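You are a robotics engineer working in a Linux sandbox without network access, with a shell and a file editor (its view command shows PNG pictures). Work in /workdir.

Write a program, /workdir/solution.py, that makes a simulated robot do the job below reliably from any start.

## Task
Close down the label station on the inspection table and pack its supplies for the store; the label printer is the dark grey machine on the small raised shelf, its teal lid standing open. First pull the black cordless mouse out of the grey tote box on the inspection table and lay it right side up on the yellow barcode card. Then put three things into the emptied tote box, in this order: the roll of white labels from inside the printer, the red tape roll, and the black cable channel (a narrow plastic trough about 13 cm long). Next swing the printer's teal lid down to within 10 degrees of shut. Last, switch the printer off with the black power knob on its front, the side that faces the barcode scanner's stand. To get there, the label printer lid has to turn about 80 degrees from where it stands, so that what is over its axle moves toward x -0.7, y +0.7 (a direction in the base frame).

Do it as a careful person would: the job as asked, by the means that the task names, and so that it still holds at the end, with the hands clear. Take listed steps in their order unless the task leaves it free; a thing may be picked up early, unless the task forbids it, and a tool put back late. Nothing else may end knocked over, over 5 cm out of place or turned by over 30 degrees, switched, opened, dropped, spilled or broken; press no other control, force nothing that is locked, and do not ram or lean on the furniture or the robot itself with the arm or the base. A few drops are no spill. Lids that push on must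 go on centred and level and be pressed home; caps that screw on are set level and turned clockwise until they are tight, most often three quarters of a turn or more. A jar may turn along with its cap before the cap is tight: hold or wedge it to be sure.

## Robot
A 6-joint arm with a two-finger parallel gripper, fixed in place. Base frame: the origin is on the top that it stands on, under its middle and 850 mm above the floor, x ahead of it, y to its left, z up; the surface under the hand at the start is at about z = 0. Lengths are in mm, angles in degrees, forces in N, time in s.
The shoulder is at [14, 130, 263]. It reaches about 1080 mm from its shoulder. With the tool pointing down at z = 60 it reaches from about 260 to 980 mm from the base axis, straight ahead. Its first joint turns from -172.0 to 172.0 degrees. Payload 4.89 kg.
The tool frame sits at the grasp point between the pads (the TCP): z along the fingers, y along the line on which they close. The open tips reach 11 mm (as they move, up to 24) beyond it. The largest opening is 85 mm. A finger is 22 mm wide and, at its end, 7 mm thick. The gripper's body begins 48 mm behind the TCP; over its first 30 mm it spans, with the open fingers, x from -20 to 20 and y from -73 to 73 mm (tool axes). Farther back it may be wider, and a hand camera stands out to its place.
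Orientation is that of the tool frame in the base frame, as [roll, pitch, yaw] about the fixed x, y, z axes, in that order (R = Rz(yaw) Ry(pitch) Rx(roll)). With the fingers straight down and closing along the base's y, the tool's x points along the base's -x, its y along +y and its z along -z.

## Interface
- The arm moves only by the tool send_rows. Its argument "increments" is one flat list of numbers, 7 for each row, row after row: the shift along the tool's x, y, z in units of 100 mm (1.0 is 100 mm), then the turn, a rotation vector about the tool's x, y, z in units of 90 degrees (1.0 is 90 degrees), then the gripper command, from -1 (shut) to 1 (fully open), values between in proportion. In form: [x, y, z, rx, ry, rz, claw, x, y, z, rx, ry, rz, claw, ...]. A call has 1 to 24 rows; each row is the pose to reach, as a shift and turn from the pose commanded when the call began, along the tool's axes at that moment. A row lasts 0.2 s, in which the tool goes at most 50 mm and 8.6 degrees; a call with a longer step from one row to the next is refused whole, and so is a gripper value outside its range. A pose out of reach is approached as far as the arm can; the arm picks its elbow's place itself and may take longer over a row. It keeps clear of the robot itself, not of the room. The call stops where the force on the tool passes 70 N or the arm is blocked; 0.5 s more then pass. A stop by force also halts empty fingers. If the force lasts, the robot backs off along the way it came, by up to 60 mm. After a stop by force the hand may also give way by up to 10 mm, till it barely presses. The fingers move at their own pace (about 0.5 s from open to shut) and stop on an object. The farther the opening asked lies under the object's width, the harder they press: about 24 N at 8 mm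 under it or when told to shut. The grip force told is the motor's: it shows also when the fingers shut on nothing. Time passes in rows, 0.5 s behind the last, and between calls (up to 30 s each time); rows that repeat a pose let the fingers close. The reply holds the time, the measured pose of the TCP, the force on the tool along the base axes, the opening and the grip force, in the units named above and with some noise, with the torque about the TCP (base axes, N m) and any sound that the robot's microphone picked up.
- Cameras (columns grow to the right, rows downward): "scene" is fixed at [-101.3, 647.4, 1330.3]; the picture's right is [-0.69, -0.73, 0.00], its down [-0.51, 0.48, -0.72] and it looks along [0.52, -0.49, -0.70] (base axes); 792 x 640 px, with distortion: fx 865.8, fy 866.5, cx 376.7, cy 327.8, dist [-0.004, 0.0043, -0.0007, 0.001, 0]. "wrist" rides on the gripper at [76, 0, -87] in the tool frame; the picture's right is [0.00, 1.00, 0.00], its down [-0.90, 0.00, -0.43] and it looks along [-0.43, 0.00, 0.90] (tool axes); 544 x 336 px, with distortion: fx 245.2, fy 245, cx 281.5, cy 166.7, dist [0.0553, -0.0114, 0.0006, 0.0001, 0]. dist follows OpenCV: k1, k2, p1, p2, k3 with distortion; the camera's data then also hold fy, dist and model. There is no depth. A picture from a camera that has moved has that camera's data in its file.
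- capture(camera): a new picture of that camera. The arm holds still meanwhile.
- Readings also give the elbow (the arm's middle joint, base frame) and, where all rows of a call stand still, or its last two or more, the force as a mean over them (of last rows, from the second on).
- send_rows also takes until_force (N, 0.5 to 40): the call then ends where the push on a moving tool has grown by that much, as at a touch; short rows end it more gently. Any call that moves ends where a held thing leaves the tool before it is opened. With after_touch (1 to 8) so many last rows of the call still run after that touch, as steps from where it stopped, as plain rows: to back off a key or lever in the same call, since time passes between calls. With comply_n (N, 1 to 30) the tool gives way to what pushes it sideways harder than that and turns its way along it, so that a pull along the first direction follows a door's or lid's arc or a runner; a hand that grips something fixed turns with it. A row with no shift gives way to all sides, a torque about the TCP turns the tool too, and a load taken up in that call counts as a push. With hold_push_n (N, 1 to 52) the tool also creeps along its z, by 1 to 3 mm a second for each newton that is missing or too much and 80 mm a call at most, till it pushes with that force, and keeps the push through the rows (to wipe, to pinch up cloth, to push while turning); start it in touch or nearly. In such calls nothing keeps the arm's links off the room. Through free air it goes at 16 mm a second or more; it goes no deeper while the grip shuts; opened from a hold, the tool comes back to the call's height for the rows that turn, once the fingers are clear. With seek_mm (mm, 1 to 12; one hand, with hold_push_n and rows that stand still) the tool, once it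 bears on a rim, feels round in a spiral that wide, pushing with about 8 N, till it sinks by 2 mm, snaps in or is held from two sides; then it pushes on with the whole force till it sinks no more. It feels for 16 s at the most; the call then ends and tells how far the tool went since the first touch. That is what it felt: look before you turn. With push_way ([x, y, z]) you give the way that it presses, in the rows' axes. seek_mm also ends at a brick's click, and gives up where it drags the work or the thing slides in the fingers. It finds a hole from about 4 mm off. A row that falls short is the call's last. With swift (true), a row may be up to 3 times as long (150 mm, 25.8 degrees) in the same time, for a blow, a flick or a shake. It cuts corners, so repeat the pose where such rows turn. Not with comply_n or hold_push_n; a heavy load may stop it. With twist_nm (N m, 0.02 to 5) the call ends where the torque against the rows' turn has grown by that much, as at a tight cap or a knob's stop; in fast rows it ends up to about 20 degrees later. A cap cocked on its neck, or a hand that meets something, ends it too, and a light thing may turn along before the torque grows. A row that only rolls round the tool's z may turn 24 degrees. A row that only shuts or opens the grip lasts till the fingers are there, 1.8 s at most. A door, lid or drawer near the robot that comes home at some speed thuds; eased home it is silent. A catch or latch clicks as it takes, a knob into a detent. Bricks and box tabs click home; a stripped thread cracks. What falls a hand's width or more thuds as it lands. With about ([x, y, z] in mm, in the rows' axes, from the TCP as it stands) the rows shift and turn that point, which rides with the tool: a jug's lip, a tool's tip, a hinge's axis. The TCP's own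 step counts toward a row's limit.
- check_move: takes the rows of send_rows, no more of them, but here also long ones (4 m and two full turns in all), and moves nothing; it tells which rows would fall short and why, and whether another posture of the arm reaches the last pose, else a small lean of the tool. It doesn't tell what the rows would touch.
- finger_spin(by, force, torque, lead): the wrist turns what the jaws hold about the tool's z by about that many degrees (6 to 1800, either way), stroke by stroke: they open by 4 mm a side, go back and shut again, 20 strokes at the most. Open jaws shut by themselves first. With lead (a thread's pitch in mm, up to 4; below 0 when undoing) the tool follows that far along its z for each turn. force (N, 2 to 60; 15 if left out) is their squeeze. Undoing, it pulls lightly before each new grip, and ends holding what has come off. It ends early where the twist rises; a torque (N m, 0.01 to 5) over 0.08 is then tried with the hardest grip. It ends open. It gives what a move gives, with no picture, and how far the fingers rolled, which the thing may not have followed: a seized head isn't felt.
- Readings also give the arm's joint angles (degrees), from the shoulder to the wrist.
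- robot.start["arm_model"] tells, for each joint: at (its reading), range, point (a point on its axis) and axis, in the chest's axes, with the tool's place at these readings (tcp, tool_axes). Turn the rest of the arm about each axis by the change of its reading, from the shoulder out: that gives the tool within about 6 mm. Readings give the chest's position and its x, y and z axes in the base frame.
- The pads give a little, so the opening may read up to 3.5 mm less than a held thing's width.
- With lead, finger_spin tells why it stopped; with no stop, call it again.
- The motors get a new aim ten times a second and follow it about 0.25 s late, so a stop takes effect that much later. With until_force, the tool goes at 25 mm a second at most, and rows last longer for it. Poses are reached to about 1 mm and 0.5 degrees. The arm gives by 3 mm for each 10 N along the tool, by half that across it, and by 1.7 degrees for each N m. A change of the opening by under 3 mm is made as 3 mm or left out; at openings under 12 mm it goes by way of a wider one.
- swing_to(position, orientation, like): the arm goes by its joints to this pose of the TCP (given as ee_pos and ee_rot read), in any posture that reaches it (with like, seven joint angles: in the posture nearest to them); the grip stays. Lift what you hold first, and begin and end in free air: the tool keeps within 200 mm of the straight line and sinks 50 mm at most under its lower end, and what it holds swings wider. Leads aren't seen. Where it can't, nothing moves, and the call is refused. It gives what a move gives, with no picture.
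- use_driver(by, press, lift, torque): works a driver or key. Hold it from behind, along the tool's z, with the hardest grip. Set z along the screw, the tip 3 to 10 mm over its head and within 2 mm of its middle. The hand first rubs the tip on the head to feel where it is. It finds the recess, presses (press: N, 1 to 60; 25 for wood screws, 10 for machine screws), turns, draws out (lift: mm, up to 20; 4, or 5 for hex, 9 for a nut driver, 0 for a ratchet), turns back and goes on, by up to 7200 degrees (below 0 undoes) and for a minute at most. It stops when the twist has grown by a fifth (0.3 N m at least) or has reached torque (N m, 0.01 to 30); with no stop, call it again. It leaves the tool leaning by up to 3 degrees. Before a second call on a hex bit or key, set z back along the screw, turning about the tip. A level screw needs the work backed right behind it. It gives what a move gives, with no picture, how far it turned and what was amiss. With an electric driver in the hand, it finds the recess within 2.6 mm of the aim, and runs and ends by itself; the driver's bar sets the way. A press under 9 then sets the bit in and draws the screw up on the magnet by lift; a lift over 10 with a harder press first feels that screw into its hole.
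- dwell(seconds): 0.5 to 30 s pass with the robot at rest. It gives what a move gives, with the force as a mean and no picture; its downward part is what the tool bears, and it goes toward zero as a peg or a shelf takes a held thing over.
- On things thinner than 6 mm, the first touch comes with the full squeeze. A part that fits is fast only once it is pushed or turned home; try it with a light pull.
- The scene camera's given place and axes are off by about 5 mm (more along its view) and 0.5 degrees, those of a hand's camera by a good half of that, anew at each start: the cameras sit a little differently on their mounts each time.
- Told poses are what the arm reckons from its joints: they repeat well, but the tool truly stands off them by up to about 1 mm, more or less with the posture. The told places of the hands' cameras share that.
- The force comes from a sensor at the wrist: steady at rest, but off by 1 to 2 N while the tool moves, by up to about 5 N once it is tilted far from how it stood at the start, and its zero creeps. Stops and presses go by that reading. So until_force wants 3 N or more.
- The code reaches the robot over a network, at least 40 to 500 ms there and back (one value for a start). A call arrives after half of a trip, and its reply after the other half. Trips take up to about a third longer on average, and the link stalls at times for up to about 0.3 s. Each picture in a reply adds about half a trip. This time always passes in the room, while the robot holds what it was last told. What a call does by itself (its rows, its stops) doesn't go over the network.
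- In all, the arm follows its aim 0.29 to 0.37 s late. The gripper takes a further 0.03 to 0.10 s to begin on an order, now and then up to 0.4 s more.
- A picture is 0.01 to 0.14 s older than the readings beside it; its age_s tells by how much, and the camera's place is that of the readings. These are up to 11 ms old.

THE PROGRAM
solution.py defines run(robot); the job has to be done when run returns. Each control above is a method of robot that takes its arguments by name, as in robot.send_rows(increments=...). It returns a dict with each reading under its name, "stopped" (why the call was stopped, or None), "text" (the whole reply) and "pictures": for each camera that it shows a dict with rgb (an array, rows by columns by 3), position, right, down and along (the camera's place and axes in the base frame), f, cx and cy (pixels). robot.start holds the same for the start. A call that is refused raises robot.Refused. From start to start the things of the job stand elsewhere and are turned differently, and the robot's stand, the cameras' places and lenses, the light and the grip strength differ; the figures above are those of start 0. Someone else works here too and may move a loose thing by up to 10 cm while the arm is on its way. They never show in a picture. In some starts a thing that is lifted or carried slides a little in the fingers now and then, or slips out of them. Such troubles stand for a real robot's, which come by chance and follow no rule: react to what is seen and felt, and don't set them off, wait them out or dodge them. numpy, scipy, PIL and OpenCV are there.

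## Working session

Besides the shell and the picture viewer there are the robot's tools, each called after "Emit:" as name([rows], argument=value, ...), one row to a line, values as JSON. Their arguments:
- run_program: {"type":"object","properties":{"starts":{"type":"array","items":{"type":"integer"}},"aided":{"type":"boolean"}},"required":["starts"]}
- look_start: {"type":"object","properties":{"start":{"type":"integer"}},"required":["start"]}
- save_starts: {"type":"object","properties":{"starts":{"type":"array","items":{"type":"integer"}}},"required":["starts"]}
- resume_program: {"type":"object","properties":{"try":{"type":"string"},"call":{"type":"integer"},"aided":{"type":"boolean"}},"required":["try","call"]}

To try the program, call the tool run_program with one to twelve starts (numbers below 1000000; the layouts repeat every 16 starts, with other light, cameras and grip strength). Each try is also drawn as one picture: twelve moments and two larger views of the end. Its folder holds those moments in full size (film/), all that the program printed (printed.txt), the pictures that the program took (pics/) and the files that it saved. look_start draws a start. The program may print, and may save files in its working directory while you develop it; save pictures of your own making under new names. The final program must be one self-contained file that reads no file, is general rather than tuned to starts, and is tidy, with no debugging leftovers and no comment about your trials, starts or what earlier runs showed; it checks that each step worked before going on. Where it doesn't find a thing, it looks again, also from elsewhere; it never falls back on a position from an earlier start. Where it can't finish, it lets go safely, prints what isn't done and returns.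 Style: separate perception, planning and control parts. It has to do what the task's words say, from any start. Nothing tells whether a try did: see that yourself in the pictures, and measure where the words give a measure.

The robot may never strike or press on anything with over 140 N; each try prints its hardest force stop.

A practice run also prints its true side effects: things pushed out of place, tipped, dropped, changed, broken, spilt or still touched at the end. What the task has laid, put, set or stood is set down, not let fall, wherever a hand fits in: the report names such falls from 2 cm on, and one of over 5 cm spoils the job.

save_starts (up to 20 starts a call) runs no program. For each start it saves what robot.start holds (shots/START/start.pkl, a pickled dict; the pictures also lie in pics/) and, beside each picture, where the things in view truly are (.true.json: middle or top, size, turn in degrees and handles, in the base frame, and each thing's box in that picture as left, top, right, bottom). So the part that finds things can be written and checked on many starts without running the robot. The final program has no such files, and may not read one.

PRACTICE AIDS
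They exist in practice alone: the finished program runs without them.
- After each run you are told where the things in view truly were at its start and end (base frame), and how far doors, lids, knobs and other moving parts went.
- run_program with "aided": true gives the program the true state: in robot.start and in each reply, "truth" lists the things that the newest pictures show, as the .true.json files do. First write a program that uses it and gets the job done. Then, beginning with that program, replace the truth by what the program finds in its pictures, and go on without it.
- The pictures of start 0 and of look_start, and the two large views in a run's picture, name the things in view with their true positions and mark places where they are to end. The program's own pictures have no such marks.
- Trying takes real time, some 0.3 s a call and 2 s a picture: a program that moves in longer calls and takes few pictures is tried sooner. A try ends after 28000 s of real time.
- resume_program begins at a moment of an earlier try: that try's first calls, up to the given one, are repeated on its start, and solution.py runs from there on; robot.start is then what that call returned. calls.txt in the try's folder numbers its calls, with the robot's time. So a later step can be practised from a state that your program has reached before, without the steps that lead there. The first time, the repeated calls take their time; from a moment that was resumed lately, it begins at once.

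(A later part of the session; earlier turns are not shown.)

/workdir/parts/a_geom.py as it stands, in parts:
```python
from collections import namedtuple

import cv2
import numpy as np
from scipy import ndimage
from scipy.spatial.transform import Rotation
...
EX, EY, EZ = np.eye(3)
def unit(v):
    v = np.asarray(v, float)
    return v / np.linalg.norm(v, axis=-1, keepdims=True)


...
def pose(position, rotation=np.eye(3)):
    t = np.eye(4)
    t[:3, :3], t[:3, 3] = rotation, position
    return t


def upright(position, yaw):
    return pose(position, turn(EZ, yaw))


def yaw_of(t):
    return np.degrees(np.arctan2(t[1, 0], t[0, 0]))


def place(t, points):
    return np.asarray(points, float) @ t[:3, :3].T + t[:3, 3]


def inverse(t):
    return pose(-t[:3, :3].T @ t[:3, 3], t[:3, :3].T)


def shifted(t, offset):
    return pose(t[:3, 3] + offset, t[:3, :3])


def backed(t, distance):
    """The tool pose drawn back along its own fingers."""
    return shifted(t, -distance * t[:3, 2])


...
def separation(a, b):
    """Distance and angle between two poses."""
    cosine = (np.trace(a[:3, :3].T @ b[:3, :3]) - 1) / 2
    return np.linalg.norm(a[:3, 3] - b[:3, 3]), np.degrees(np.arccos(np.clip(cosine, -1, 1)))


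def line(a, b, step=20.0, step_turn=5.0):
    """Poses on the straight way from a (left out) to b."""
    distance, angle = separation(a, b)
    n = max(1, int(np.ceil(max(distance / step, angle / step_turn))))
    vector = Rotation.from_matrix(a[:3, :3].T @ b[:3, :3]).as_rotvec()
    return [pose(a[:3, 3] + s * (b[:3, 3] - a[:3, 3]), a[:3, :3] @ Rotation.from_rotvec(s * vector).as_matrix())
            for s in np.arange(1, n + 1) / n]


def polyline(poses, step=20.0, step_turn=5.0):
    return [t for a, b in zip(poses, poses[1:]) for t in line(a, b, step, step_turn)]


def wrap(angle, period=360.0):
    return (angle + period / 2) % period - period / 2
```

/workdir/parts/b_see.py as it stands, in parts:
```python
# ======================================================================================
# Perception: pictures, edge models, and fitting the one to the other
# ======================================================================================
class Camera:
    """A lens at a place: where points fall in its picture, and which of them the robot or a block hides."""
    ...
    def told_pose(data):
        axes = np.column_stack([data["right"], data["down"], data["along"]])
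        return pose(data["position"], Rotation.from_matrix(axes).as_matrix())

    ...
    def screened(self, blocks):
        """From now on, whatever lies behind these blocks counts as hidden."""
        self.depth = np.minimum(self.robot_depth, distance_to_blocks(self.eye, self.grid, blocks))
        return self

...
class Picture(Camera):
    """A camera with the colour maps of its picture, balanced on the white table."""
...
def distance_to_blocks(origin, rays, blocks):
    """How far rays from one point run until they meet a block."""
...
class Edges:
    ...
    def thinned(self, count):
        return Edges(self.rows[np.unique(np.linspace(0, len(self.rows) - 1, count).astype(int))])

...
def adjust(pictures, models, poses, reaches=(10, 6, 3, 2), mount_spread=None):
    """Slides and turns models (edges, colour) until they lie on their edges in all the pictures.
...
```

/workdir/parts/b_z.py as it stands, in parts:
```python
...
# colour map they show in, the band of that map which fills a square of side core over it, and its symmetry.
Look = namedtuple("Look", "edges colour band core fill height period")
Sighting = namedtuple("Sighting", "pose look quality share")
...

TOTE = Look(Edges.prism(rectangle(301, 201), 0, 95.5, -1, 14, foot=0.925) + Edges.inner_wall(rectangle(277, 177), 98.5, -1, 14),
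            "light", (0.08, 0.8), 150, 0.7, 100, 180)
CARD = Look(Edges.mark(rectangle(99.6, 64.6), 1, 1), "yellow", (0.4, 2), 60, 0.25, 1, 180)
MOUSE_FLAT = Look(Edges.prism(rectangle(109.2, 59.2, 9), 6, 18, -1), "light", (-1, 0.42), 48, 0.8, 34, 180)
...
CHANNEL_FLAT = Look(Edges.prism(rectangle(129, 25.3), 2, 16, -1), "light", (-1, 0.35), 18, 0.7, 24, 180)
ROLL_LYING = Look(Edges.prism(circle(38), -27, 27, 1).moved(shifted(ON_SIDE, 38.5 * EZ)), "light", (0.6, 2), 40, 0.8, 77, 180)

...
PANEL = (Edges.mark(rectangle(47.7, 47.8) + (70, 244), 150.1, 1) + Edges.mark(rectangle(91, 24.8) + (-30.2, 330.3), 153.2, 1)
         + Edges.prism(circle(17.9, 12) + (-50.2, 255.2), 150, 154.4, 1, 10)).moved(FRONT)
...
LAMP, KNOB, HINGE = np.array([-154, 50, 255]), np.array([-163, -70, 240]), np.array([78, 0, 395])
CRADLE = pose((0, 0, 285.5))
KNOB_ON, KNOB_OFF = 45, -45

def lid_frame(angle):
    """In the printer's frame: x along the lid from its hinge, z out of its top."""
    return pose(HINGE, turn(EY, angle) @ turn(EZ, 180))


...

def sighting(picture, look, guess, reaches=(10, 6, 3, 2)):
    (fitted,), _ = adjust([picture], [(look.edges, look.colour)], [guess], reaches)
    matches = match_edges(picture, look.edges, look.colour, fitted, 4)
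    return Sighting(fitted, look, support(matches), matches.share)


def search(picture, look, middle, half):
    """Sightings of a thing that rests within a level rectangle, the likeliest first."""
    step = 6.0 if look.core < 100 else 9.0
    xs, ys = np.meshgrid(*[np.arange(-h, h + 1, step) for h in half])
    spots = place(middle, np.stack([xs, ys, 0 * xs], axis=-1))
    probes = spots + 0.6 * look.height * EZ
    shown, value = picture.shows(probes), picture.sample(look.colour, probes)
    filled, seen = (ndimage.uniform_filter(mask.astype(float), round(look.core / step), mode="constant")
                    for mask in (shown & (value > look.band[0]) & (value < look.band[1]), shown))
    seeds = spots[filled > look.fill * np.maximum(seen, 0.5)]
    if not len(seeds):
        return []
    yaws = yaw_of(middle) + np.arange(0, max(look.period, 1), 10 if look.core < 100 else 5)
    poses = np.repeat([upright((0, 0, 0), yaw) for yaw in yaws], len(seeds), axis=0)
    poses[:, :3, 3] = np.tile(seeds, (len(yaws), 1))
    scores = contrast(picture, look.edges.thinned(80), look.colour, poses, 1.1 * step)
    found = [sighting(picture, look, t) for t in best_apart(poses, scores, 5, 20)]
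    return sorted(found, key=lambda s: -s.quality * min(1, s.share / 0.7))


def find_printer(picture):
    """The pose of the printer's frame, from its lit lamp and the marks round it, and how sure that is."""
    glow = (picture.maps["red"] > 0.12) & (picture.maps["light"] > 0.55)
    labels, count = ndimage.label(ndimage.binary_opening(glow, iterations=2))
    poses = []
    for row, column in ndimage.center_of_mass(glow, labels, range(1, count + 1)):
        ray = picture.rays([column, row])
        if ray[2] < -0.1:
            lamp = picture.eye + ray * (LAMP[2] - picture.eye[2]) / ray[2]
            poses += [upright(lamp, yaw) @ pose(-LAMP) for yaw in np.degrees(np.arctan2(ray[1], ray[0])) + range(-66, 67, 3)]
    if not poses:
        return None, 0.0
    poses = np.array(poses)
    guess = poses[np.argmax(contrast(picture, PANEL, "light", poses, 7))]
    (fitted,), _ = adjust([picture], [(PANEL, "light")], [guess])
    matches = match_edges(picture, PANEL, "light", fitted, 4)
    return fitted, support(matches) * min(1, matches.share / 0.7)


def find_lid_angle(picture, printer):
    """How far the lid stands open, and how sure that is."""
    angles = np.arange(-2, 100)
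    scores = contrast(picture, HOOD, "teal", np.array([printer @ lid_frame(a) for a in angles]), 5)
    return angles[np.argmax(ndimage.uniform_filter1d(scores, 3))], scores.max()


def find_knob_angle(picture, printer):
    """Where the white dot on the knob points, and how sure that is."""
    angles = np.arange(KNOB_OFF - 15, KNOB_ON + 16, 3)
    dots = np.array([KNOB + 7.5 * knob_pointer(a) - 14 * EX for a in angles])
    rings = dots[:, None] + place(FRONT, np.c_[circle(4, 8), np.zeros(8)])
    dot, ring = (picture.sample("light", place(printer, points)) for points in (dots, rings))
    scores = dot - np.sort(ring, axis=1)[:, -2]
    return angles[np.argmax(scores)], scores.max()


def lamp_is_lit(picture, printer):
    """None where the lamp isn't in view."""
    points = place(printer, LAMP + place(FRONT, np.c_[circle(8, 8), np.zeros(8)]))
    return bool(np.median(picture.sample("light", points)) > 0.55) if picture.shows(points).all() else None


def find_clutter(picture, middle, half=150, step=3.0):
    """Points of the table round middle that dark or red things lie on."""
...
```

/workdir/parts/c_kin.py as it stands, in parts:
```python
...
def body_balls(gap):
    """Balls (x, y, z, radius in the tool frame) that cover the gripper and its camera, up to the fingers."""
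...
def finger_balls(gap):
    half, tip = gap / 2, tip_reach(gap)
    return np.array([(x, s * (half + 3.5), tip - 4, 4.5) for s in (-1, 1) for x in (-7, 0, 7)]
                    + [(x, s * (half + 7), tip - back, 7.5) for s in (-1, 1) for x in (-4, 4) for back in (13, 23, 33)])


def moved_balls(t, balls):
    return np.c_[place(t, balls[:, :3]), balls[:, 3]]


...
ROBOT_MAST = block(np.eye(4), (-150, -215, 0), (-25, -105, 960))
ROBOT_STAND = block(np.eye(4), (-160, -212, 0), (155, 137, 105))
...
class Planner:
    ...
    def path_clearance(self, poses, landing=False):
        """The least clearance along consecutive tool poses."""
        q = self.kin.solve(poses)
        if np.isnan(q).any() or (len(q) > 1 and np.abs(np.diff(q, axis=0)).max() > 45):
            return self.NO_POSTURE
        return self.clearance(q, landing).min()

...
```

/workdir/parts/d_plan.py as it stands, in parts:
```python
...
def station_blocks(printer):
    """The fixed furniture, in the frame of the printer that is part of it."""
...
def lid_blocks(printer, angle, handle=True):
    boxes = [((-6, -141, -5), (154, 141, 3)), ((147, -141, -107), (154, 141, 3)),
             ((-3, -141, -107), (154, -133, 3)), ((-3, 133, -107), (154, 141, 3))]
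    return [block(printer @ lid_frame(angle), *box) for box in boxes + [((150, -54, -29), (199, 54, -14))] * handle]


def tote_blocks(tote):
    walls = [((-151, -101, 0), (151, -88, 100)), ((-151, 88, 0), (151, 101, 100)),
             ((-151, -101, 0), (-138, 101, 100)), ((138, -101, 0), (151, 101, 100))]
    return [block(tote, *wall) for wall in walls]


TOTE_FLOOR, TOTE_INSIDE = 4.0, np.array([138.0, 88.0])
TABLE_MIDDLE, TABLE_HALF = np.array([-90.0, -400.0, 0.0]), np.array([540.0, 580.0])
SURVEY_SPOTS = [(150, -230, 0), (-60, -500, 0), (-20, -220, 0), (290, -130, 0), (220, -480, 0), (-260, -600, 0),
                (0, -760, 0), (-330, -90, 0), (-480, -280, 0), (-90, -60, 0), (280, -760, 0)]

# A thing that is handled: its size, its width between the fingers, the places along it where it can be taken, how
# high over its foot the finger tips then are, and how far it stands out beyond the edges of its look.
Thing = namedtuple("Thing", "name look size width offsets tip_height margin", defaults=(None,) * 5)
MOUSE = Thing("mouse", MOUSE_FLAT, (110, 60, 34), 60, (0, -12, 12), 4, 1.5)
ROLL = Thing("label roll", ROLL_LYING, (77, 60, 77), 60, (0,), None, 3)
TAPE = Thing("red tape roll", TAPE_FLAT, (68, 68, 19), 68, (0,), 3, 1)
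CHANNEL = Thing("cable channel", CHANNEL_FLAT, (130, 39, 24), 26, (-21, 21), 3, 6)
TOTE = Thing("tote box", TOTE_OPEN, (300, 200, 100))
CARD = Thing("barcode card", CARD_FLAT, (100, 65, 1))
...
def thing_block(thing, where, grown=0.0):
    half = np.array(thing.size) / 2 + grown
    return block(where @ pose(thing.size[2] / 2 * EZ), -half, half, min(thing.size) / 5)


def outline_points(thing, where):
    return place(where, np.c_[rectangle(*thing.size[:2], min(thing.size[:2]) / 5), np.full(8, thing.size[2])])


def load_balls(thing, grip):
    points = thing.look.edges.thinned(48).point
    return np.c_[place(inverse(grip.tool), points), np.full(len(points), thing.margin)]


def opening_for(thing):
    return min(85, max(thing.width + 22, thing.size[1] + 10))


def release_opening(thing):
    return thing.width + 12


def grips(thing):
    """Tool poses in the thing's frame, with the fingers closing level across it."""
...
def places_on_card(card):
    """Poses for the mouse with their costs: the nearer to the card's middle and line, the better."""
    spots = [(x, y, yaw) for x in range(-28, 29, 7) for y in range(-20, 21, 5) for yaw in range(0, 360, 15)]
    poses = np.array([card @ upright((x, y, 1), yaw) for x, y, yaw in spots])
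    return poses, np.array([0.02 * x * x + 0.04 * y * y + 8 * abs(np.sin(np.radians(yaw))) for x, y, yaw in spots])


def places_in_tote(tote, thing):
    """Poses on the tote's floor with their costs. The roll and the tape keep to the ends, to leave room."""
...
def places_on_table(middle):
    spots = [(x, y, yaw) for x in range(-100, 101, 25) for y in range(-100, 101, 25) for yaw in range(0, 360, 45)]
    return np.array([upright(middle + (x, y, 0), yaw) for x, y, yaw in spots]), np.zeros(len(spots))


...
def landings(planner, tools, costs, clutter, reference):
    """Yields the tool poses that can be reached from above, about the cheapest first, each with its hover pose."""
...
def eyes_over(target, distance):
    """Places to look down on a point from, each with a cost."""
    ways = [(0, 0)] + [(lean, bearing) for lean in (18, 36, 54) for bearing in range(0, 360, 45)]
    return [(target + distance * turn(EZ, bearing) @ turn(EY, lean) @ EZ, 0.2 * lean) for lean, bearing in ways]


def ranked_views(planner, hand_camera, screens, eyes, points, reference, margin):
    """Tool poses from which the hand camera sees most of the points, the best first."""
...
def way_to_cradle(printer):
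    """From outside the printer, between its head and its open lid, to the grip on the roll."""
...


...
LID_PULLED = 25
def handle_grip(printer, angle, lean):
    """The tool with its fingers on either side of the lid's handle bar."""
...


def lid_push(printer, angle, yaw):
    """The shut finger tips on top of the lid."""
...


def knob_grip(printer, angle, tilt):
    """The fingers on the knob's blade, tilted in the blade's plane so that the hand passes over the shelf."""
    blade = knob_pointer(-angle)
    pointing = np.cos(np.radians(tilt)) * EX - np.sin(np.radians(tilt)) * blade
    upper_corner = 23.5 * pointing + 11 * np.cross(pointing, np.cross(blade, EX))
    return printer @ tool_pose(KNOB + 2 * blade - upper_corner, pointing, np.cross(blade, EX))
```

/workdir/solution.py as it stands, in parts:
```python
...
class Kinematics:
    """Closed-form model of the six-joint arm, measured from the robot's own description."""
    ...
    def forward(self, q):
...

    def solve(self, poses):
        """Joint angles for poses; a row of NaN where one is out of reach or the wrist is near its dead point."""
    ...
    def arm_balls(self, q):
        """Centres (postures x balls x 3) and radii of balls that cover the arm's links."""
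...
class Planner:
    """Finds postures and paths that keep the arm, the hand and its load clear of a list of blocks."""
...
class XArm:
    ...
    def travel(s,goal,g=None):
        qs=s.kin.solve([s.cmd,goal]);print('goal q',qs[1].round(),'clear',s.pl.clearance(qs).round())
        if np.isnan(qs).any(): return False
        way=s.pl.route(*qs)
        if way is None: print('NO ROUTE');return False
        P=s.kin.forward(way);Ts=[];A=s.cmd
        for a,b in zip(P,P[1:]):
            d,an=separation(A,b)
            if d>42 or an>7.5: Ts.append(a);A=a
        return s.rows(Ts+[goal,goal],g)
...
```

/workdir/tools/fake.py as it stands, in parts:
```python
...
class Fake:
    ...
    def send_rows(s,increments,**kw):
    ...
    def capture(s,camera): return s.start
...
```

```bash
cd /workdir; sed -i 's/blade = knob_pointer(-angle)/blade = knob_pointer(angle)/' parts/d_plan.py
sed -i 's/^TOTE = Look(/TOTE_OPEN = Look(/; s/^            "light", (0.08, 0.8), 150/                 "light", (0.08, 0.8), 150/; s/^CARD = Look(/CARD_FLAT = Look(/' parts/b_z.py
sed -i 's/from scipy import ndimage$/from scipy import ndimage, spatial/' parts/a_geom.py
cat > parts/e_arm.py <<'E'
# ======================================================================================
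# Control: rows, travel, the fingers and the cameras
# ======================================================================================

class Failure(Exception):
    """A step can't be finished."""


class Slipped(Exception):
    """The held thing has left the fingers."""


class Arm:
    """Sends tool poses to the robot, takes its pictures and keeps its last reading."""

    ROWS_PER_CALL = 24
    LONGEST_ROW = (45.0, 8.0)

    def __init__(self, robot):
        self.robot, self.reading = robot, robot.start
        self.kin = Kinematics(robot.start)
        self.opening = float(min(self.gap, 85))
        self.lens = robot.start["pictures"]["wrist"]
        self.told_mount = inverse(self.tool) @ Camera.told_pose(self.lens)
        self.mount_error = np.eye(4)

    @property
    def tool(self):
        return pose(self.reading["ee_pos"], Rotation.from_euler("xyz", self.reading["ee_rot"], degrees=True).as_matrix())

    @property
    def joints(self):
        return np.delete(self.reading["joint angles"], 2)

    @property
    def gap(self):
        return self.reading["finger_gap"]

    def _send(self, poses, **guards):
        here, rows = inverse(self.tool), []
        for step in (here @ t for t in poses):
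            twist = Rotation.from_matrix(step[:3, :3]).as_rotvec(degrees=True)
            rows += [*step[:3, 3] / 100, *twist / 90, self.opening / 42.5 - 1]
        self.reading = self.robot.send_rows(increments=[float(value) for value in rows], **guards)
        return not self.reading["stopped"]

    def follow(self, poses, step=25.0, step_turn=5.0, **guards):
        """Moves through the poses in rows of at most step and step_turn; False if the robot stopped on the way."""
        rows = polyline([self.tool, *poses], step, step_turn) + [poses[-1]]
        while rows:
            rows = line(self.tool, rows[0], *self.LONGEST_ROW) + rows[1:]
            if not self._send(rows[:self.ROWS_PER_CALL], **guards):
                return False
            rows = rows[self.ROWS_PER_CALL:]
        return True

    def follow_joints(self, route, pace):
        """Moves along closely spaced joint angles, at a share of the longest rows."""
        step, step_turn = pace * np.array(self.LONGEST_ROW)
        poses, kept = self.kin.forward(route), [self.tool]
        for this, following in zip(poses, poses[1:]):
            distance, angle = separation(kept[-1], following)
            if distance > step or angle > step_turn:
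                kept.append(this)
        return self.follow(kept[1:] + [poses[-1]] * 2, *self.LONGEST_ROW)

    def set_opening(self, opening):
        self.opening = float(opening)
        self._send([self.tool] * 3)

    def hand_camera(self):
        """The hand's camera in the tool's frame."""
        return Camera(self.lens, self.told_mount @ self.mount_error, self._hand_balls())

    def picture(self, camera, data=None):
        data = data or self.robot.capture(camera=camera)["pictures"][camera]
        balls = moved_balls(self.tool, self._hand_balls())
        if camera == "wrist":
            return Picture(data, Camera.told_pose(data) @ self.mount_error, balls)
        centres, radii = self.kin.arm_balls(self.joints)
        return Picture(data, Camera.told_pose(data), np.vstack([balls, np.c_[centres[0], radii]]))

    def _hand_balls(self):
        return np.vstack([body_balls(self.gap), finger_balls(self.gap)])


E
cat > parts/f_task.py <<'E'
# ======================================================================================
# The job
# ======================================================================================

class Station:
    """What is known of the station, and the robot's ways of moving about in it and looking at it."""

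    def __init__(self, robot):
        self.arm = Arm(robot)
        self.printer, self.lid = None, LID_OPEN
        self.panel_pictures = []
        self.seen, self.hints = {}, {}
        self.load = None

    # ---- what is in the way

    def blocks(self, without=None):
        blocks = station_blocks(self.printer) + lid_blocks(self.printer, self.lid)
        if TOTE.name in self.seen and without is not TOTE:
            blocks += tote_blocks(self.seen[TOTE.name])
        return blocks + [thing_block(thing, self.seen[thing.name]) for thing in (MOUSE, ROLL, TAPE, CHANNEL)
                         if thing.name in self.seen and thing is not without]

    def load_blocks(self, tool):
        return [thing_block(self.load[0], tool @ inverse(self.load[1].tool), 6)] if self.load else []

    def screens(self, without=None):
        return self.blocks(without) + [ROBOT_MAST, ROBOT_STAND] + self.load_blocks(self.arm.tool)

    def planner(self):
        return Planner(self.arm.kin, self.blocks(), self.arm.gap, *([load_balls(*self.load)] if self.load else []))

    def in_tote(self, point):
        tote = self.seen.get(TOTE.name)
        return tote is not None and bool(np.all(np.abs(place(inverse(tote), point)[:2]) < TOTE_INSIDE))

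    # ---- moving

    def check_load(self):
        if self.load and self.arm.gap < self.load[0].width / 2:
            thing, self.load = self.load[0], None
            self.hints[thing.name] = self.arm.tool[:3, 3] * (1, 1, 0)
            raise Slipped(thing.name)

    def move(self, poses, *steps, **guards):
        arrived = self.arm.follow(poses, *steps, **guards)
        self.check_load()
        return arrived

    def travel(self, goal):
        """Takes the tool to a pose by a free way; False if there is none."""
        for _ in range(3):
            route = self.planner().route(self.arm.joints, self.arm.kin.solve(goal)[0])
            if route is None:
                return False
            arrived = self.arm.follow_joints(route, 0.6 if self.load else 0.9)
            self.check_load()
            if arrived:
                return True
        raise Failure("the arm keeps being stopped on its way")

    # ---- looking

    def look(self, eyes, points, without=None, margin=15, unlike=()):
        """A picture of the points from the best of the places, turned unlike the given pictures; or None."""
        camera = self.arm.hand_camera().screened(self.load_blocks(np.eye(4)))
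        views = ranked_views(self.planner(), camera, self.blocks(without), eyes, points, self.arm.joints, margin)
        views.sort(key=lambda tool: any(tool[:3, 1] @ picture.pose[:3, 0] > 0.4 for picture in unlike))
        return self.arm.picture("wrist") if any(self.travel(tool) for tool in views[:6]) else None

    def look_down(self, thing, where, distance):
        return self.look(eyes_over(where[:3, 3], distance), outline_points(thing, where), thing)

    def find_printer(self):
        picture = self.arm.picture("scene", self.arm.robot.start["pictures"]["scene"])
        home = self.arm.joints
        for swing in (-25, 20, -50, None):
            printer, sureness = find_printer(picture)
            if sureness < 0.6:
                printer, sureness = find_printer(self.arm.picture("wrist"))
            if sureness >= 0.6:
                self.printer = printer
                return
            if swing is not None:
                aside = home + (swing, -10, -5, 0, 0, 0)
                self.arm.follow(self.arm.kin.forward(np.linspace(self.arm.joints, aside, 12)), until_force=15)
                picture = self.arm.picture("scene")
        raise Failure("the printer was not found")

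    def measure_printer(self):
        """Fits the printer's place, and the hand camera's on its mount, to its panel seen from several sides."""
        for eye, margin in PANEL_EYES:
            eyes = [(place(self.printer, np.add(eye, shift)), 0.05 * np.linalg.norm(shift)) for shift in EYE_SHIFTS]
            points = place(self.printer, PANEL.thinned(16).point)
            picture = self.look(eyes, points, margin=margin, unlike=self.panel_pictures[-2:])
            if picture:
                printer, sureness = find_printer(picture)
                if sureness > 0.55 and separation(printer, self.printer)[0] < 150:
                    self.printer = self.printer if self.panel_pictures else printer
                    self.refit_printer(picture)
            if len(self.panel_pictures) == 4:
                break
        if len(self.panel_pictures) < 2:
            raise Failure("the printer's panel could not be measured")

    def refit_printer(self, picture):
        self.panel_pictures.append(picture.screened([]))
        spread = (2.5, 0.3) if len(self.panel_pictures) > 1 else None
        (self.printer,), change = adjust(self.panel_pictures, [(PANEL, "light")], [self.printer], (12, 8, 5, 3, 2, 2), spread)
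        self.arm.mount_error = self.arm.mount_error @ change

    def sightings(self, picture, thing, near=None, within=170):
        """Where a picture shows a thing, all over the table or near a point, the likeliest first."""
        middle = self.printer @ pose(TABLE_MIDDLE) if near is None else upright(near * (1, 1, 0), yaw_of(self.printer))
        found = search(picture.screened(self.screens(thing)), thing.look, middle, TABLE_HALF if near is None else (within,) * 2)
        return [sighting(picture, s.look, shifted(s.pose, TOTE_FLOOR * EZ), (4, 2))
                if thing is not TOTE and self.in_tote(s.pose[:3, 3]) else s for s in found]

    def notice(self, picture, thing, near=None):
        """Notes a thing's place if the picture shows it beyond doubt, or else as a hint if it may be there."""
        found = self.sightings(picture, thing, near)
        for s in found:
            if is_sure(s, picture):
                self.seen[thing.name] = self.headed_as_before(thing, s.pose)
                return True
        for s in found[:1]:
            if s.quality > s.look.sure - 0.1 and s.share > 0.2 and thing.name not in self.seen:
                self.hints[thing.name] = s.pose[:3, 3]
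        return False

    def headed_as_before(self, thing, where):
        """Of the poses that a thing's symmetry allows, the one nearest to its last heading."""
        before = yaw_of(self.seen.get(thing.name, self.printer))
        return upright(where[:3, 3], before + (wrap(yaw_of(where) - before, thing.look.period) if thing.look.period else 0))

    def locate(self, thing):
        """Looks for a thing where it was, where the scene camera suggests, and then all over the table."""
        looked = []

        def look_at(where):
            if any(np.linalg.norm(where[:2, 3] - spot[:2]) < 40 for spot in looked):
                return False
            looked.append(where[:3, 3])
            picture = self.look_down(thing, where, 420 if thing is TOTE else 330)
            if picture is None:
                return False
            if self.notice(picture, thing):
                return self.notice_others(picture, thing)
            self.seen.pop(thing.name, None)
            return thing.name in self.hints and look_at(self.level_at(self.hints.pop(thing.name)))

        if thing.name in self.seen and look_at(self.seen[thing.name]):
            return
        if thing.name in self.hints and look_at(self.level_at(self.hints.pop(thing.name))):
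            return
        suggested = self.sightings(self.arm.picture("scene"), thing)
        if any(look_at(s.pose) for s in suggested[:2] if s.quality > s.look.sure - 0.2 and s.share > 0.3):
            return
        if not any(look_at(self.printer @ pose(spot)) for spot in SURVEY_SPOTS):
            raise Failure(f"the {thing.name} was not found")

    def notice_others(self, picture, wanted):
        for thing in (CARD, TAPE, CHANNEL):
            if thing is not wanted and thing.name not in self.seen and not (self.load and self.load[0] is thing):
                self.notice(picture, thing)
        return True

    def level_at(self, point):
        return upright(point, yaw_of(self.printer))

    def still_there(self, picture, thing):
        """False if the picture speaks against a thing being where it was seen."""
        where = self.seen[thing.name]
        s = sighting(picture.screened(self.screens(thing)), thing.look, where, (5, 3))
        distance, angle = separation(s.pose, where)
        return s.share < 0.15 or (s.quality > 0.45 and distance < 7 and angle < 5)

    def clutter(self, picture, thing):
        """What lies on the table round a thing, other than itself."""
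        where = self.seen[thing.name]
        if self.in_tote(where[:3, 3]):
            return NO_CLUTTER
        points = find_clutter(picture.screened(self.screens(thing)), where[:3, 3])
        return points[distance_to_blocks(picture.eye, unit(points - picture.eye), [thing_block(thing, where, 4)]) == np.inf]


class Handling:
    """Picks things up and sets them down."""

    ATTEMPTS = 6

    def __init__(self, station):
        self.station, self.arm = station, station.arm

    def landings_for(self, thing, grip, places, clutter):
        planner = Planner(self.arm.kin, self.station.blocks(thing), release_opening(thing), load_balls(thing, grip))
        poses, costs = places
        return landings(planner, poses @ grip.tool, costs, clutter, self.arm.joints)

    def plan_pick(self, thing, places, clutter):
        """The grip that is best both for taking the thing and for setting it down, and its landing."""
        options = grips(thing)
        planner = Planner(self.arm.kin, self.station.blocks(thing), opening_for(thing))
        tools = self.station.seen[thing.name] @ np.array([grip.tool for grip in options])
        best, least, later = None, np.inf, {}
        for landing in landings(planner, tools, np.array([grip.cost for grip in options]), clutter, self.arm.joints):
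            if landing.cost + min(later.values(), default=0) > least + 3:
                break
            grip = options[landing.index]
            kind = landing.index if thing.look.period else grip.tilt
            if kind not in later:
                later[kind] = next((option.cost for option in self.landings_for(thing, grip, *places)), 500.0)
            if landing.cost + later[kind] < least:
                best, least = (grip, landing), landing.cost + later[kind]
        if best is None:
            raise Failure(f"the hand has no room to take the {thing.name}")
        return best

    def pick(self, thing, places):
        """Takes a thing from where it rests; False if it was not there or the grip missed."""
        station = self.station
        self.arm.set_opening(opening_for(thing))
        grip, landing = self.plan_pick(thing, places, NO_CLUTTER)
        for _ in range(4):
            if not station.travel(landing.hover):
                raise Failure(f"there is no free way to the {thing.name}")
            picture = self.arm.picture("wrist")
            moved_tote = not station.still_there(picture, TOTE)
            if moved_tote:
                station.locate(TOTE)
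            if moved_tote or not station.notice(picture, thing, station.seen[thing.name][:3, 3]):
                return False
            grip, landing = self.plan_pick(thing, places, station.clutter(picture, thing))
            distance, angle = separation(self.arm.tool, landing.hover)
            if distance < 15 and angle < 8:
                break
        if not station.travel(landing.hover):
            return False
        if station.move([landing.tool], 6, until_force=8) and self.close_on(thing, grip):
            station.move([shifted(landing.tool, 4 * EZ), partway(landing.tool, landing.hover, 0.25)], 5)
            station.move([landing.hover], 15)
            return True
        self.arm.set_opening(opening_for(thing))
        station.move([landing.hover], 10)
        return False

    def close_on(self, thing, grip):
        self.arm.set_opening(0)
        if not thing.width - 7 < self.arm.gap < thing.size[1] + 6:
            return False
        self.station.load = thing, grip
        self.station.seen.pop(thing.name, None)
        return True

    def take_roll_from_printer(self):
        """False if the roll is not in its cradle."""
        station = self.station
        self.arm.set_opening(opening_for(ROLL))
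        outside, entry, window, *descent = way_to_cradle(station.printer)
        if not (station.travel(outside) and station.move([entry, window], 12, 4)):
            raise Failure("the way into the printer is blocked")
        roll = sighting(self.arm.picture("wrist"), ROLL.look, station.printer @ CRADLE)
        if roll.quality < 0.4:
            station.move([entry, outside], 15, 4)
            return False
        aside = np.clip(place(inverse(station.printer), roll.pose[:3, 3])[1], -4, 4) * station.printer[:3, 1]
        over, on = (shifted(t, aside) for t in descent)
        try:
            if not (station.move([over, on], 5, 3, until_force=10) and self.close_on(ROLL, grips(ROLL)[0])):
                self.arm.set_opening(opening_for(ROLL))
            station.move([over], 5, 3)
            station.move([window, entry, outside], 12, 3.5)
        except Slipped:
            way_out = [over, window, entry, outside]
            nearest = int(np.argmin([separation(self.arm.tool, t)[0] for t in way_out]))
            station.move(way_out[nearest:], 12, 3.5)
            raise
        return True

    def set_down(self, places, clutter, target=None):
        """Lowers the load till it rests, and lets go; False if the target has moved or something is in the way."""
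        station, (thing, grip) = self.station, self.station.load
        choices = [g for g in grips(thing) if abs(g.tilt) <= 20] if thing is ROLL else [grip]
        options = [(landing.cost + g.cost, landing, g) for g in choices
                   for landing in islice(self.landings_for(thing, g, places, clutter), 3)]
        options.sort(key=lambda option: option[0])
        _, landing, grip = next((option for option in options if station.travel(option[1].hover)), (None,) * 3)
        if landing is None:
            raise Failure(f"there is no room to set the {thing.name} down")
        if target and not station.still_there(self.arm.picture("wrist"), target):
            return False
        low = shifted(landing.tool, 14 * EZ)
        if station.move([low], 6, until_force=8):
            station.move([shifted(landing.tool, -28 * EZ)], 2, until_force=5)
        if self.arm.tool[2, 3] - landing.tool[2, 3] > 22:
            station.move([landing.hover], 10)
            return False
        station.load = None
        self.arm.set_opening(max(release_opening(thing), min(self.arm.gap + 10, 85)))
        station.seen[thing.name] = landing.tool @ inverse(grip.tool)
        station.move([low, partway(landing.tool, landing.hover, 0.3)], 6)
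        station.move([landing.hover], 20)
        return True

    def bring(self, thing, target, places, is_placed):
        """Moves a thing onto or into a target, and looks that it is there."""
        station, in_printer = self.station, thing is ROLL
        for _ in range(self.ATTEMPTS):
            try:
                if in_printer:
                    in_printer = self.take_roll_from_printer()
                elif thing.name not in station.seen or not self.pick(thing, (places(), NO_CLUTTER)):
                    station.locate(thing)
                    self.pick(thing, (places(), NO_CLUTTER))
                if station.load:
                    in_printer = False
                    self.deliver(target, places)
                    if is_placed():
                        return
            except Slipped:
                pass
        raise Failure(f"the {thing.name} could not be brought to the {target.name}")

    def deliver(self, target, places):
        for _ in range(4):
            picture = self.station.locate(target)
            clutter = self.station.clutter(picture, target) if target is CARD else NO_CLUTTER
            if self.set_down(places(), clutter, target):
                return
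        raise Failure(f"the {self.station.load[0].name} could not be set down")

    def put_aside(self):
        """Sets whatever is held down on the table nearby."""
        station = self.station
        for spot in SURVEY_SPOTS[:3]:
            middle = place(station.printer, spot)
            picture = station.look_down(CARD, station.level_at(middle), 330)
            clutter = find_clutter(picture.screened(station.screens()), middle, 200) if picture else NO_CLUTTER
            if self.set_down(places_on_table(middle), clutter):
                return


class Job:
    """The steps of closing down the label station."""

    def __init__(self, robot):
        self.station = Station(robot)
        self.handling = Handling(self.station)
        self.arm = self.station.arm

    def survey(self):
        station = self.station
        station.find_printer()
        scene = self.arm.picture("scene", self.arm.robot.start["pictures"]["scene"])
        for thing in (TOTE, CARD, TAPE, CHANNEL):
            station.notice(scene, thing)
        station.measure_printer()
        station.notice(station.locate(TOTE), MOUSE, station.seen[TOTE.name][:3, 3])
        station.locate(CARD)

    def lay_mouse_on_card(self):
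        self.handling.bring(MOUSE, CARD, lambda: places_on_card(self.station.seen[CARD.name]), self.mouse_is_on_card)

    def mouse_is_on_card(self):
        station = self.station
        picture = station.locate(MOUSE)
        station.notice(picture, CARD, station.seen[CARD.name][:3, 3])
        offset = place(inverse(station.seen[CARD.name]), station.seen[MOUSE.name][:3, 3])
        return abs(offset[0]) < 35 and abs(offset[1]) < 25

    def pack(self, thing):
        places = lambda: places_in_tote(self.station.seen[TOTE.name], thing)
        self.handling.bring(thing, TOTE, places, lambda: self.is_packed(thing))

    def is_packed(self, thing):
        picture = self.station.locate(TOTE)
        if not self.station.notice(picture, thing, self.station.seen[TOTE.name][:3, 3]):
            self.station.locate(thing)
        return self.station.in_tote(self.station.seen[thing.name][:3, 3])

    def measure_lid(self):
        station = self.station
        points = place(station.printer @ lid_frame(station.lid), [(x, 145, z) for x in (0, 151) for z in (0, -105)])
        for eye in LID_EYES:
            eyes = [(place(station.printer, np.add(eye, shift)), 0.05 * np.linalg.norm(shift)) for shift in EYE_SHIFTS]
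            picture = station.look(eyes, points)
            angle, sureness = find_lid_angle(picture, station.printer) if picture else (None, 0)
            if sureness > 0.5:
                station.lid = angle
                return angle
        raise Failure("the lid was not seen")

    def shut_lid(self):
        for _ in range(6):
            angle = self.measure_lid()
            if angle <= 4:
                return
            if angle > LID_PULLED + 12:
                self.pull_lid(angle)
            else:
                self.push_lid(angle)
        raise Failure("the lid did not shut")

    def pull_lid(self, angle):
        """Swings the lid most of the way down by its handle, which lies loosely between the fingers."""
        station, printer = self.station, self.station.printer
        arc = np.linspace(angle, LID_PULLED, 2 + int((angle - LID_PULLED) / 2))

        def clearance(lean):
            return min(Planner(self.arm.kin, station_blocks(printer) + lid_blocks(printer, a, False), 40).path_clearance(
                [handle_grip(printer, a, lean)]) for a in arc[::3])

        lean = max((25, 32, 18, 40), key=lambda lean: min(clearance(lean), 8))
        self.arm.set_opening(40)
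        first = handle_grip(printer, angle, lean)
        if not station.travel(backed(first, 60)):
            raise Failure("there is no free way to the lid's handle")
        if station.move([first], 6, until_force=8):
            self.arm.set_opening(20)
            station.move([handle_grip(printer, a, lean) for a in arc], 10, 3, until_force=25)
            station.lid = min(arc, key=lambda a: separation(self.arm.tool, handle_grip(printer, a, lean))[0])
            self.arm.set_opening(32)
        station.move([backed(self.arm.tool, 60)], 10)

    def push_lid(self, angle):
        """Eases the lid home with the finger tips on its top."""
        station, printer = self.station, self.station.printer
        self.arm.set_opening(0)
        arc = np.linspace(angle + 4, -4, 23)
        planner = Planner(self.arm.kin, station_blocks(printer), 0)
        yaw = max((0, 45, -45, 180), key=lambda yaw: min(planner.path_clearance([lid_push(printer, a, yaw) for a in arc]), 25))
        if not station.travel(shifted(lid_push(printer, arc[0], yaw), 25 * EZ)):
            raise Failure("there is no free way to the top of the lid")
        station.move([lid_push(printer, a, yaw) for a in arc], 6, until_force=15)
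        station.lid = max(0, min(arc, key=lambda a: separation(self.arm.tool, lid_push(printer, a, yaw))[0]))
        station.move([shifted(self.arm.tool, 60 * EZ)], 10)

    def read_panel(self):
        """The knob's angle, and whether the lamp is lit."""
        station = self.station
        points = place(station.printer, np.array([KNOB - 20 * EX + d for d in (30 * EY, -30 * EY)] + [LAMP - 10 * EX]))
        for eye in KNOB_EYES:
            eyes = [(place(station.printer, np.add(eye, shift)), 0.1 * np.linalg.norm(shift)) for shift in EYE_SHIFTS]
            picture = station.look(eyes, points)
            if picture:
                (angle, sureness), lit = find_knob_angle(picture, station.printer), lamp_is_lit(picture, station.printer)
                if sureness > 0.15 and lit is not None:
                    return angle, lit
        raise Failure("the power knob was not seen")

    def switch_off(self):
        angle = KNOB_ON
        for _ in range(3):
            self.turn_knob(angle)
            angle, lit = self.read_panel()
            if not lit and angle < KNOB_OFF + 20:
                return
        raise Failure("the printer did not switch off")

    def turn_knob(self, angle):
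        station = self.station
        self.arm.set_opening(28)
        arc = np.linspace(angle, KNOB_OFF, 2 + int((angle - KNOB_OFF) / 4))
        planner = Planner(self.arm.kin, station.blocks(), 28)
        tilt = max((38, 42, 34, 46), key=lambda tilt: min(
            planner.path_clearance([backed(knob_grip(station.printer, a, tilt), 6) for a in arc]), 6))
        if not station.travel(backed(knob_grip(station.printer, angle, tilt), 60)):
            raise Failure("there is no free way to the power knob")
        station.refit_printer(self.arm.picture("wrist"))
        if station.move([knob_grip(station.printer, angle, tilt)], 4, until_force=6):
            self.arm.set_opening(0)
            if 3 < self.arm.gap < 14:
                station.move([knob_grip(station.printer, a, tilt) for a in arc], 10, 4.5, until_force=25)
            self.arm.set_opening(25)
        station.move([backed(self.arm.tool, 60)], 8)

    def withdraw(self):
        """Lets go of anything held and takes the hand well clear."""
        station = self.station
        if station.load:
            self.handling.put_aside()
        if TOTE.name in station.seen:
            station.look_down(TOTE, station.seen[TOTE.name], 450)


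def run(robot):
    job = Job(robot)
    steps = [("find the things", job.survey),
             ("lay the mouse on the card", job.lay_mouse_on_card),
             ("put the label roll into the tote", lambda: job.pack(ROLL)),
             ("put the red tape into the tote", lambda: job.pack(TAPE)),
             ("put the cable channel into the tote", lambda: job.pack(CHANNEL)),
             ("shut the printer's lid", job.shut_lid),
             ("switch the printer off", job.switch_off)]
    try:
        while steps:
            steps[0][1]()
            steps.pop(0)
        print("The label station is closed down.")
    except (Failure, robot.Refused) as trouble:
        print(f"Stopped, as {trouble}. Not done: {'; '.join(name for name, _ in steps)}.")
    try:
        job.withdraw()
    except (Failure, Slipped, robot.Refused) as trouble:
        print(f"The hand could not be withdrawn: {trouble}.")
E
python - <<'E'
s=open('/workdir/parts/f_task.py').read()
# locate returns the picture
a=s.index("        looked = []\n");b=s.index("    def level_at")
s=s[:a]+'''        looked = []
        for where in self.places_to_look(thing):
            while where is not None and all(np.linalg.norm(where[:2, 3] - spot[:2]) > 40 for spot in looked):
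                looked.append(where[:3, 3])
                picture = self.look_down(thing, where, 420 if thing is TOTE else 330)
                if picture and self.notice(picture, thing):
                    self.notice_others(picture, thing)
                    return picture
                where = self.take_hint(thing)
        raise Failure(f"the {thing.name} was not found")

    def places_to_look(self, thing):
        yield self.seen.get(thing.name)
        yield self.take_hint(thing)
        for s in self.sightings(self.arm.picture("scene"), thing)[:2]:
            if s.quality > s.look.sure - 0.2 and s.share > 0.3:
                yield s.pose
        for spot in SURVEY_SPOTS:
            yield self.printer @ pose(spot)

    def take_hint(self, thing):
        return self.hints.pop(thing.name, None)

    def notice_others(self, picture, wanted):
        for thing in (CARD, TAPE, CHANNEL):
            if thing is not wanted and thing.name not in self.seen and not (self.load and self.load[0] is thing):
                self.notice(picture, thing)

'''+s[b:]
s=s.replace("self.hints[thing.name] = self.arm.tool[:3, 3] * (1, 1, 0)","self.hints[thing.name] = self.level_at(self.arm.tool[:3, 3] * (1, 1, 0))")
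s=s.replace("""s.share > 0.2 and thing.name not in self.seen:
                self.hints[thing.name] = s.pose[:3, 3]""","""s.share > 0.2:
                self.hints[thing.name] = s.pose""")
s=s.replace("                self.seen[thing.name] = self.headed_as_before(thing, s.pose)\n","                self.seen[thing.name] = self.headed_as_before(thing, s.pose)\n                self.hints.pop(thing.name, None)\n")
open('/workdir/parts/f_task.py','w').write(s)
s=open('/workdir/parts/b_z.py').read()
s=s.replace('"edges colour band core fill height period")','"edges colour band core fill height period sure", defaults=(0.75,))').replace("150, 0.7, 100, 180)","150, 0.7, 100, 180, 0.5)").replace("60, 0.25, 1, 180)","60, 0.25, 1, 180, 0.65)").replace("40, 0.8, 77, 180)","40, 0.8, 77, 180, 0.6)")
s=s.replace("KNOB_ON, KNOB_OFF = 45, -45","KNOB_ON, KNOB_OFF, LID_OPEN = 45, -45, 85")
s=s.replace("def search(",'''def is_sure(s, picture):
    return s.quality >= s.look.sure and s.share > 0.65 and np.linalg.norm(s.pose[:3, 3] - picture.eye) < 560


def search(''')
open('/workdir/parts/b_z.py','w').write(s)
s=open('/workdir/parts/d_plan.py').read()
s=s.replace("\n# A thing that is handled",'''PANEL_EYES = [((-400, -230, 450), 50), ((-340, -30, 390), 20), ((-290, -220, 320), 20), ((-320, -80, 340), 20),
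              ((-380, -130, 420), 20), ((-330, -270, 400), 20)]
LID_EYES = [(-30, -410, 500), (-120, -380, 560), (40, -400, 420)]
KNOB_EYES = [(-320, -70, 290), (-330, -110, 320), (-300, -40, 310)]
EYE_SHIFTS = [(0, 0, 0), (0, -30, 0), (0, 0, 30), (-30, 0, 0), (-25, -50, 40)]
NO_CLUTTER = np.zeros((0, 3))

# A thing that is handled''')
open('/workdir/parts/d_plan.py','w').write(s)
s=open('/workdir/parts/a_geom.py').read()
s=s.replace("from collections import namedtuple\n","from collections import namedtuple\nfrom itertools import islice\n")
a=s.index("def line(");b=s.index("def polyline")
s=s[:a]+'''def partway(a, b, share):
    vector = Rotation.from_matrix(a[:3, :3].T @ b[:3, :3]).as_rotvec()
    return pose(a[:3, 3] + share * (b[:3, 3] - a[:3, 3]), a[:3, :3] @ Rotation.from_rotvec(share * vector).as_matrix())


def line(a, b, step=20.0, step_turn=5.0):
    """Poses on the straight way from a (left out) to b."""
    distance, angle = separation(a, b)
    n = max(1, int(np.ceil(max(distance / step, angle / step_turn))))
    return [partway(a, b, k / n) for k in range(1, n + 1)]


'''+s[b:]
open('/workdir/parts/a_geom.py','w').write(s)
E
cat > tools/devlog.py <<'E'


# ---- development logging
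import time as _time, traceback as _tb
_L = {"f": None, "n": 0}
def _log(*a):
    print(*a, file=_L["f"], flush=True)
def _fmt(T):
    st = _L.get("st")
    if T is None: return "None"
    if st is not None and st.printer is not None: T = inverse(st.printer) @ T
    return f"({T[0,3]:.1f},{T[1,3]:.1f},{T[2,3]:.1f}|{yaw_of(T):.0f},t{np.degrees(np.arccos(min(1,abs(T[2,2])))):.0f})"
def _wrap(cls, name, show):
    f = getattr(cls, name) if cls else globals()[name]
    def g(*a, **k):
        t0 = _time.process_time(); r = f(*a, **k)
        m = show(r, *a, **k)
        if m: _log(f"[{_L['n']}] {name} {m} {_time.process_time()-t0:.1f}s")
        return r
    setattr(cls, name, g) if cls else globals().__setitem__(name, g)
def _send_show(r, s, poses, **g):
    _L["n"] += 1; d = s.reading
    return f"t={d['t']:.0f} n={len(poses)} {g or ''} {_fmt(s.tool)} err={separation(s.tool,poses[-1])[0]:.1f} F={d['contact_force']} gap={d['finger_gap']} {(d['stopped'] or '')[:150]} {d['text'][d['text'].find('heard'):][:40] if 'heard' in d['text'] else ''}"
def _pic_show(r, s, camera, data=None):
    if data is None: _L["n"] += 1
    return camera + " eye " + _fmt(r.pose)
_wrap(Arm, "_send", _send_show); _wrap(Arm, "picture", _pic_show)
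_wrap(Station, "sightings", lambda r, s, p, th, *a: th.name + " " + " ".join(f"{_fmt(x.pose)}{x.quality:.2f}/{x.share:.1f}" for x in r[:3]))
_wrap(Station, "still_there", lambda r, s, p, th: f"{th.name} {r} q={(lambda x: (round(x.quality,2), round(x.share,2), np.round(separation(x.pose,s.seen[th.name]),1)))(sighting(p,th.look,s.seen[th.name],(5,3)))}")
_wrap(Station, "refit_printer", lambda r, s, p: f"base {s.printer[:2,3].round(2).tolist()} {yaw_of(s.printer):.2f} mount {s.arm.mount_error[:3,3].round(1)} {Rotation.from_matrix(s.arm.mount_error[:3,:3]).as_rotvec(degrees=True).round(2)}")
_wrap(Station, "clutter", lambda r, *a: f"{len(r)}")
_wrap(Station, "travel", lambda r, s, g: "" if r else "NO ROUTE " + _fmt(g))
_wrap(Handling, "plan_pick", lambda r, s, th, *a: f"{th.name} tilt {r[0].tilt} cost {r[1].cost:.1f} {_fmt(r[1].tool)}")
_wrap(Handling, "set_down", lambda r, *a: f"{r}")
for _n in ("find_lid_angle", "find_knob_angle", "lamp_is_lit"): _wrap(None, _n, lambda r, *a: f"{r}")
_wrap(None, "find_printer", lambda r, *a: f"{_fmt(r[0])} {r[1]:.2f}")
_wrap(None, "sighting", lambda r, p, look, *a: f"roll {_fmt(r.pose)} {r.quality:.2f}/{r.share:.1f}" if r.pose[2,3] > 200 else "")
_init = Station.__init__
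def _i(s, robot): _L["st"] = s; _init(s, robot)
Station.__init__ = _i
_run = run
def run(robot):
    _L["f"] = open("log.txt", "w"); t0 = _time.time()
    try: _run(robot)
    except Exception: _log(_tb.format_exc()); print(_tb.format_exc()[-1500:])
    print("calls", _L["n"], "wall", round(_time.time() - t0), "cpu", round(_time.process_time()))
E
cat > tools/build.sh <<'E'
#!/bin/bash
cd /workdir; cat parts/[a-z]_*.py > solution.py; [ "$1" = final ] || cat tools/devlog.py >> solution.py; python -m py_compile solution.py && rm -rf __pycache__; wc -l solution.py
E
chmod +x tools/build.sh; ls parts; tools/build.sh
```

```text
a_geom.py
b_see.py
b_z.py
c_kin.py
d_plan.py
e_arm.py
ex1.py
ex2.py
ex3.py
exlib2.py
explore_lib.py
f_task.py
1573 solution.py
```

Emit:
run_program(starts=[32])

```text
start 32: the program ran to its end; ended at 154 s after 81 calls; force stops 0; side effects: none; picture: runs/006_start32/film.png
truly, at the start (base frame, mm): cordless mouse middle [516.0, 21.0, 21.0], turned 135.0 degrees; route card middle [456.0, -289.0, 0.0], turned -36.0 degrees; label roll middle [902.0, 39.0, 324.0], turned -135.0 degrees; order 4107 tote box top [516.0, 21.0, 4.0], turned 135.0 degrees; tape roll middle [600.0, -198.0, 10.0], turned 146.0 degrees; cable channel middle [912.0, -146.0, 12.0], turned -59.0 degrees; label printer lid middle [927.0, 13.0, 493.0], turned to 85.0 degrees (shut 0.0, open 85.0); label printer power switch middle [738.0, 104.0, 240.0], turned to 90.0 degrees (shut 0.0, open 90.0)
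truly, at the end (base frame, mm): cordless mouse middle [516.0, 23.0, 21.0], turned 136.0 degrees; route card middle [456.0, -289.0, 0.0], turned -36.0 degrees; label roll middle [902.0, 39.0, 324.0], turned -135.0 degrees; order 4107 tote box top [516.0, 21.0, 4.0], turned 135.0 degrees; tape roll middle [600.0, -198.0, 10.0], turned 146.0 degrees; label printer lid middle [927.0, 13.0, 493.0], turned to 85.0 degrees (shut 0.0, open 85.0); label printer power switch middle [738.0, 104.0, 240.0], turned to 90.0 degrees (shut 0.0, open 90.0); label printer print button middle [727.0, 86.0, 315.0], slid to -0.0 (shut 0.0, open 5.0); tote box middle [516.0, 21.0, 50.0], turned 135.0 degrees; grey holder clamp middle [409.0, -123.0, 41.0], turned to 0.0 degrees (shut 0.0, open 90.0); harness connector middle [284.0, -16.0, 11.0], turned 62.0 degrees; barcode scanner middle [617.0, 394.0, 194.0], turned -170.0 degrees
truly, parts that move: label printer lid turns from 0 (shut) to 85 (open) degrees: 85 at the start, 85 to 85 on the way, 85 at the end; label printer power switch turns from 0 (shut) to 90 (open) degrees: 90 at the start, 90 to 90 on the way, 90 at the end; label printer print button slides from 0 (shut) to 5 (open) mm: -0 at the start, -0 to -0 on the way, -0 at the end; grey holder clamp turns from 0 (shut) to 90 (open) degrees: 0 at the start, 0 to 0 on the way, 0 at the end; blue holder clamp turns from 0 (shut) to 90 (open) degrees: 0 at the start, 0 to 0 on the way, 0 at the end
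Stopped, as the mouse could not be brought to the barcode card. Not done: lay the mouse on the card; put the label roll into the tote; put the red tape into the tote; put the cable channel into the tote; shut the printer's lid; switch the printer off.
calls 81 wall 293 cpu 39
```

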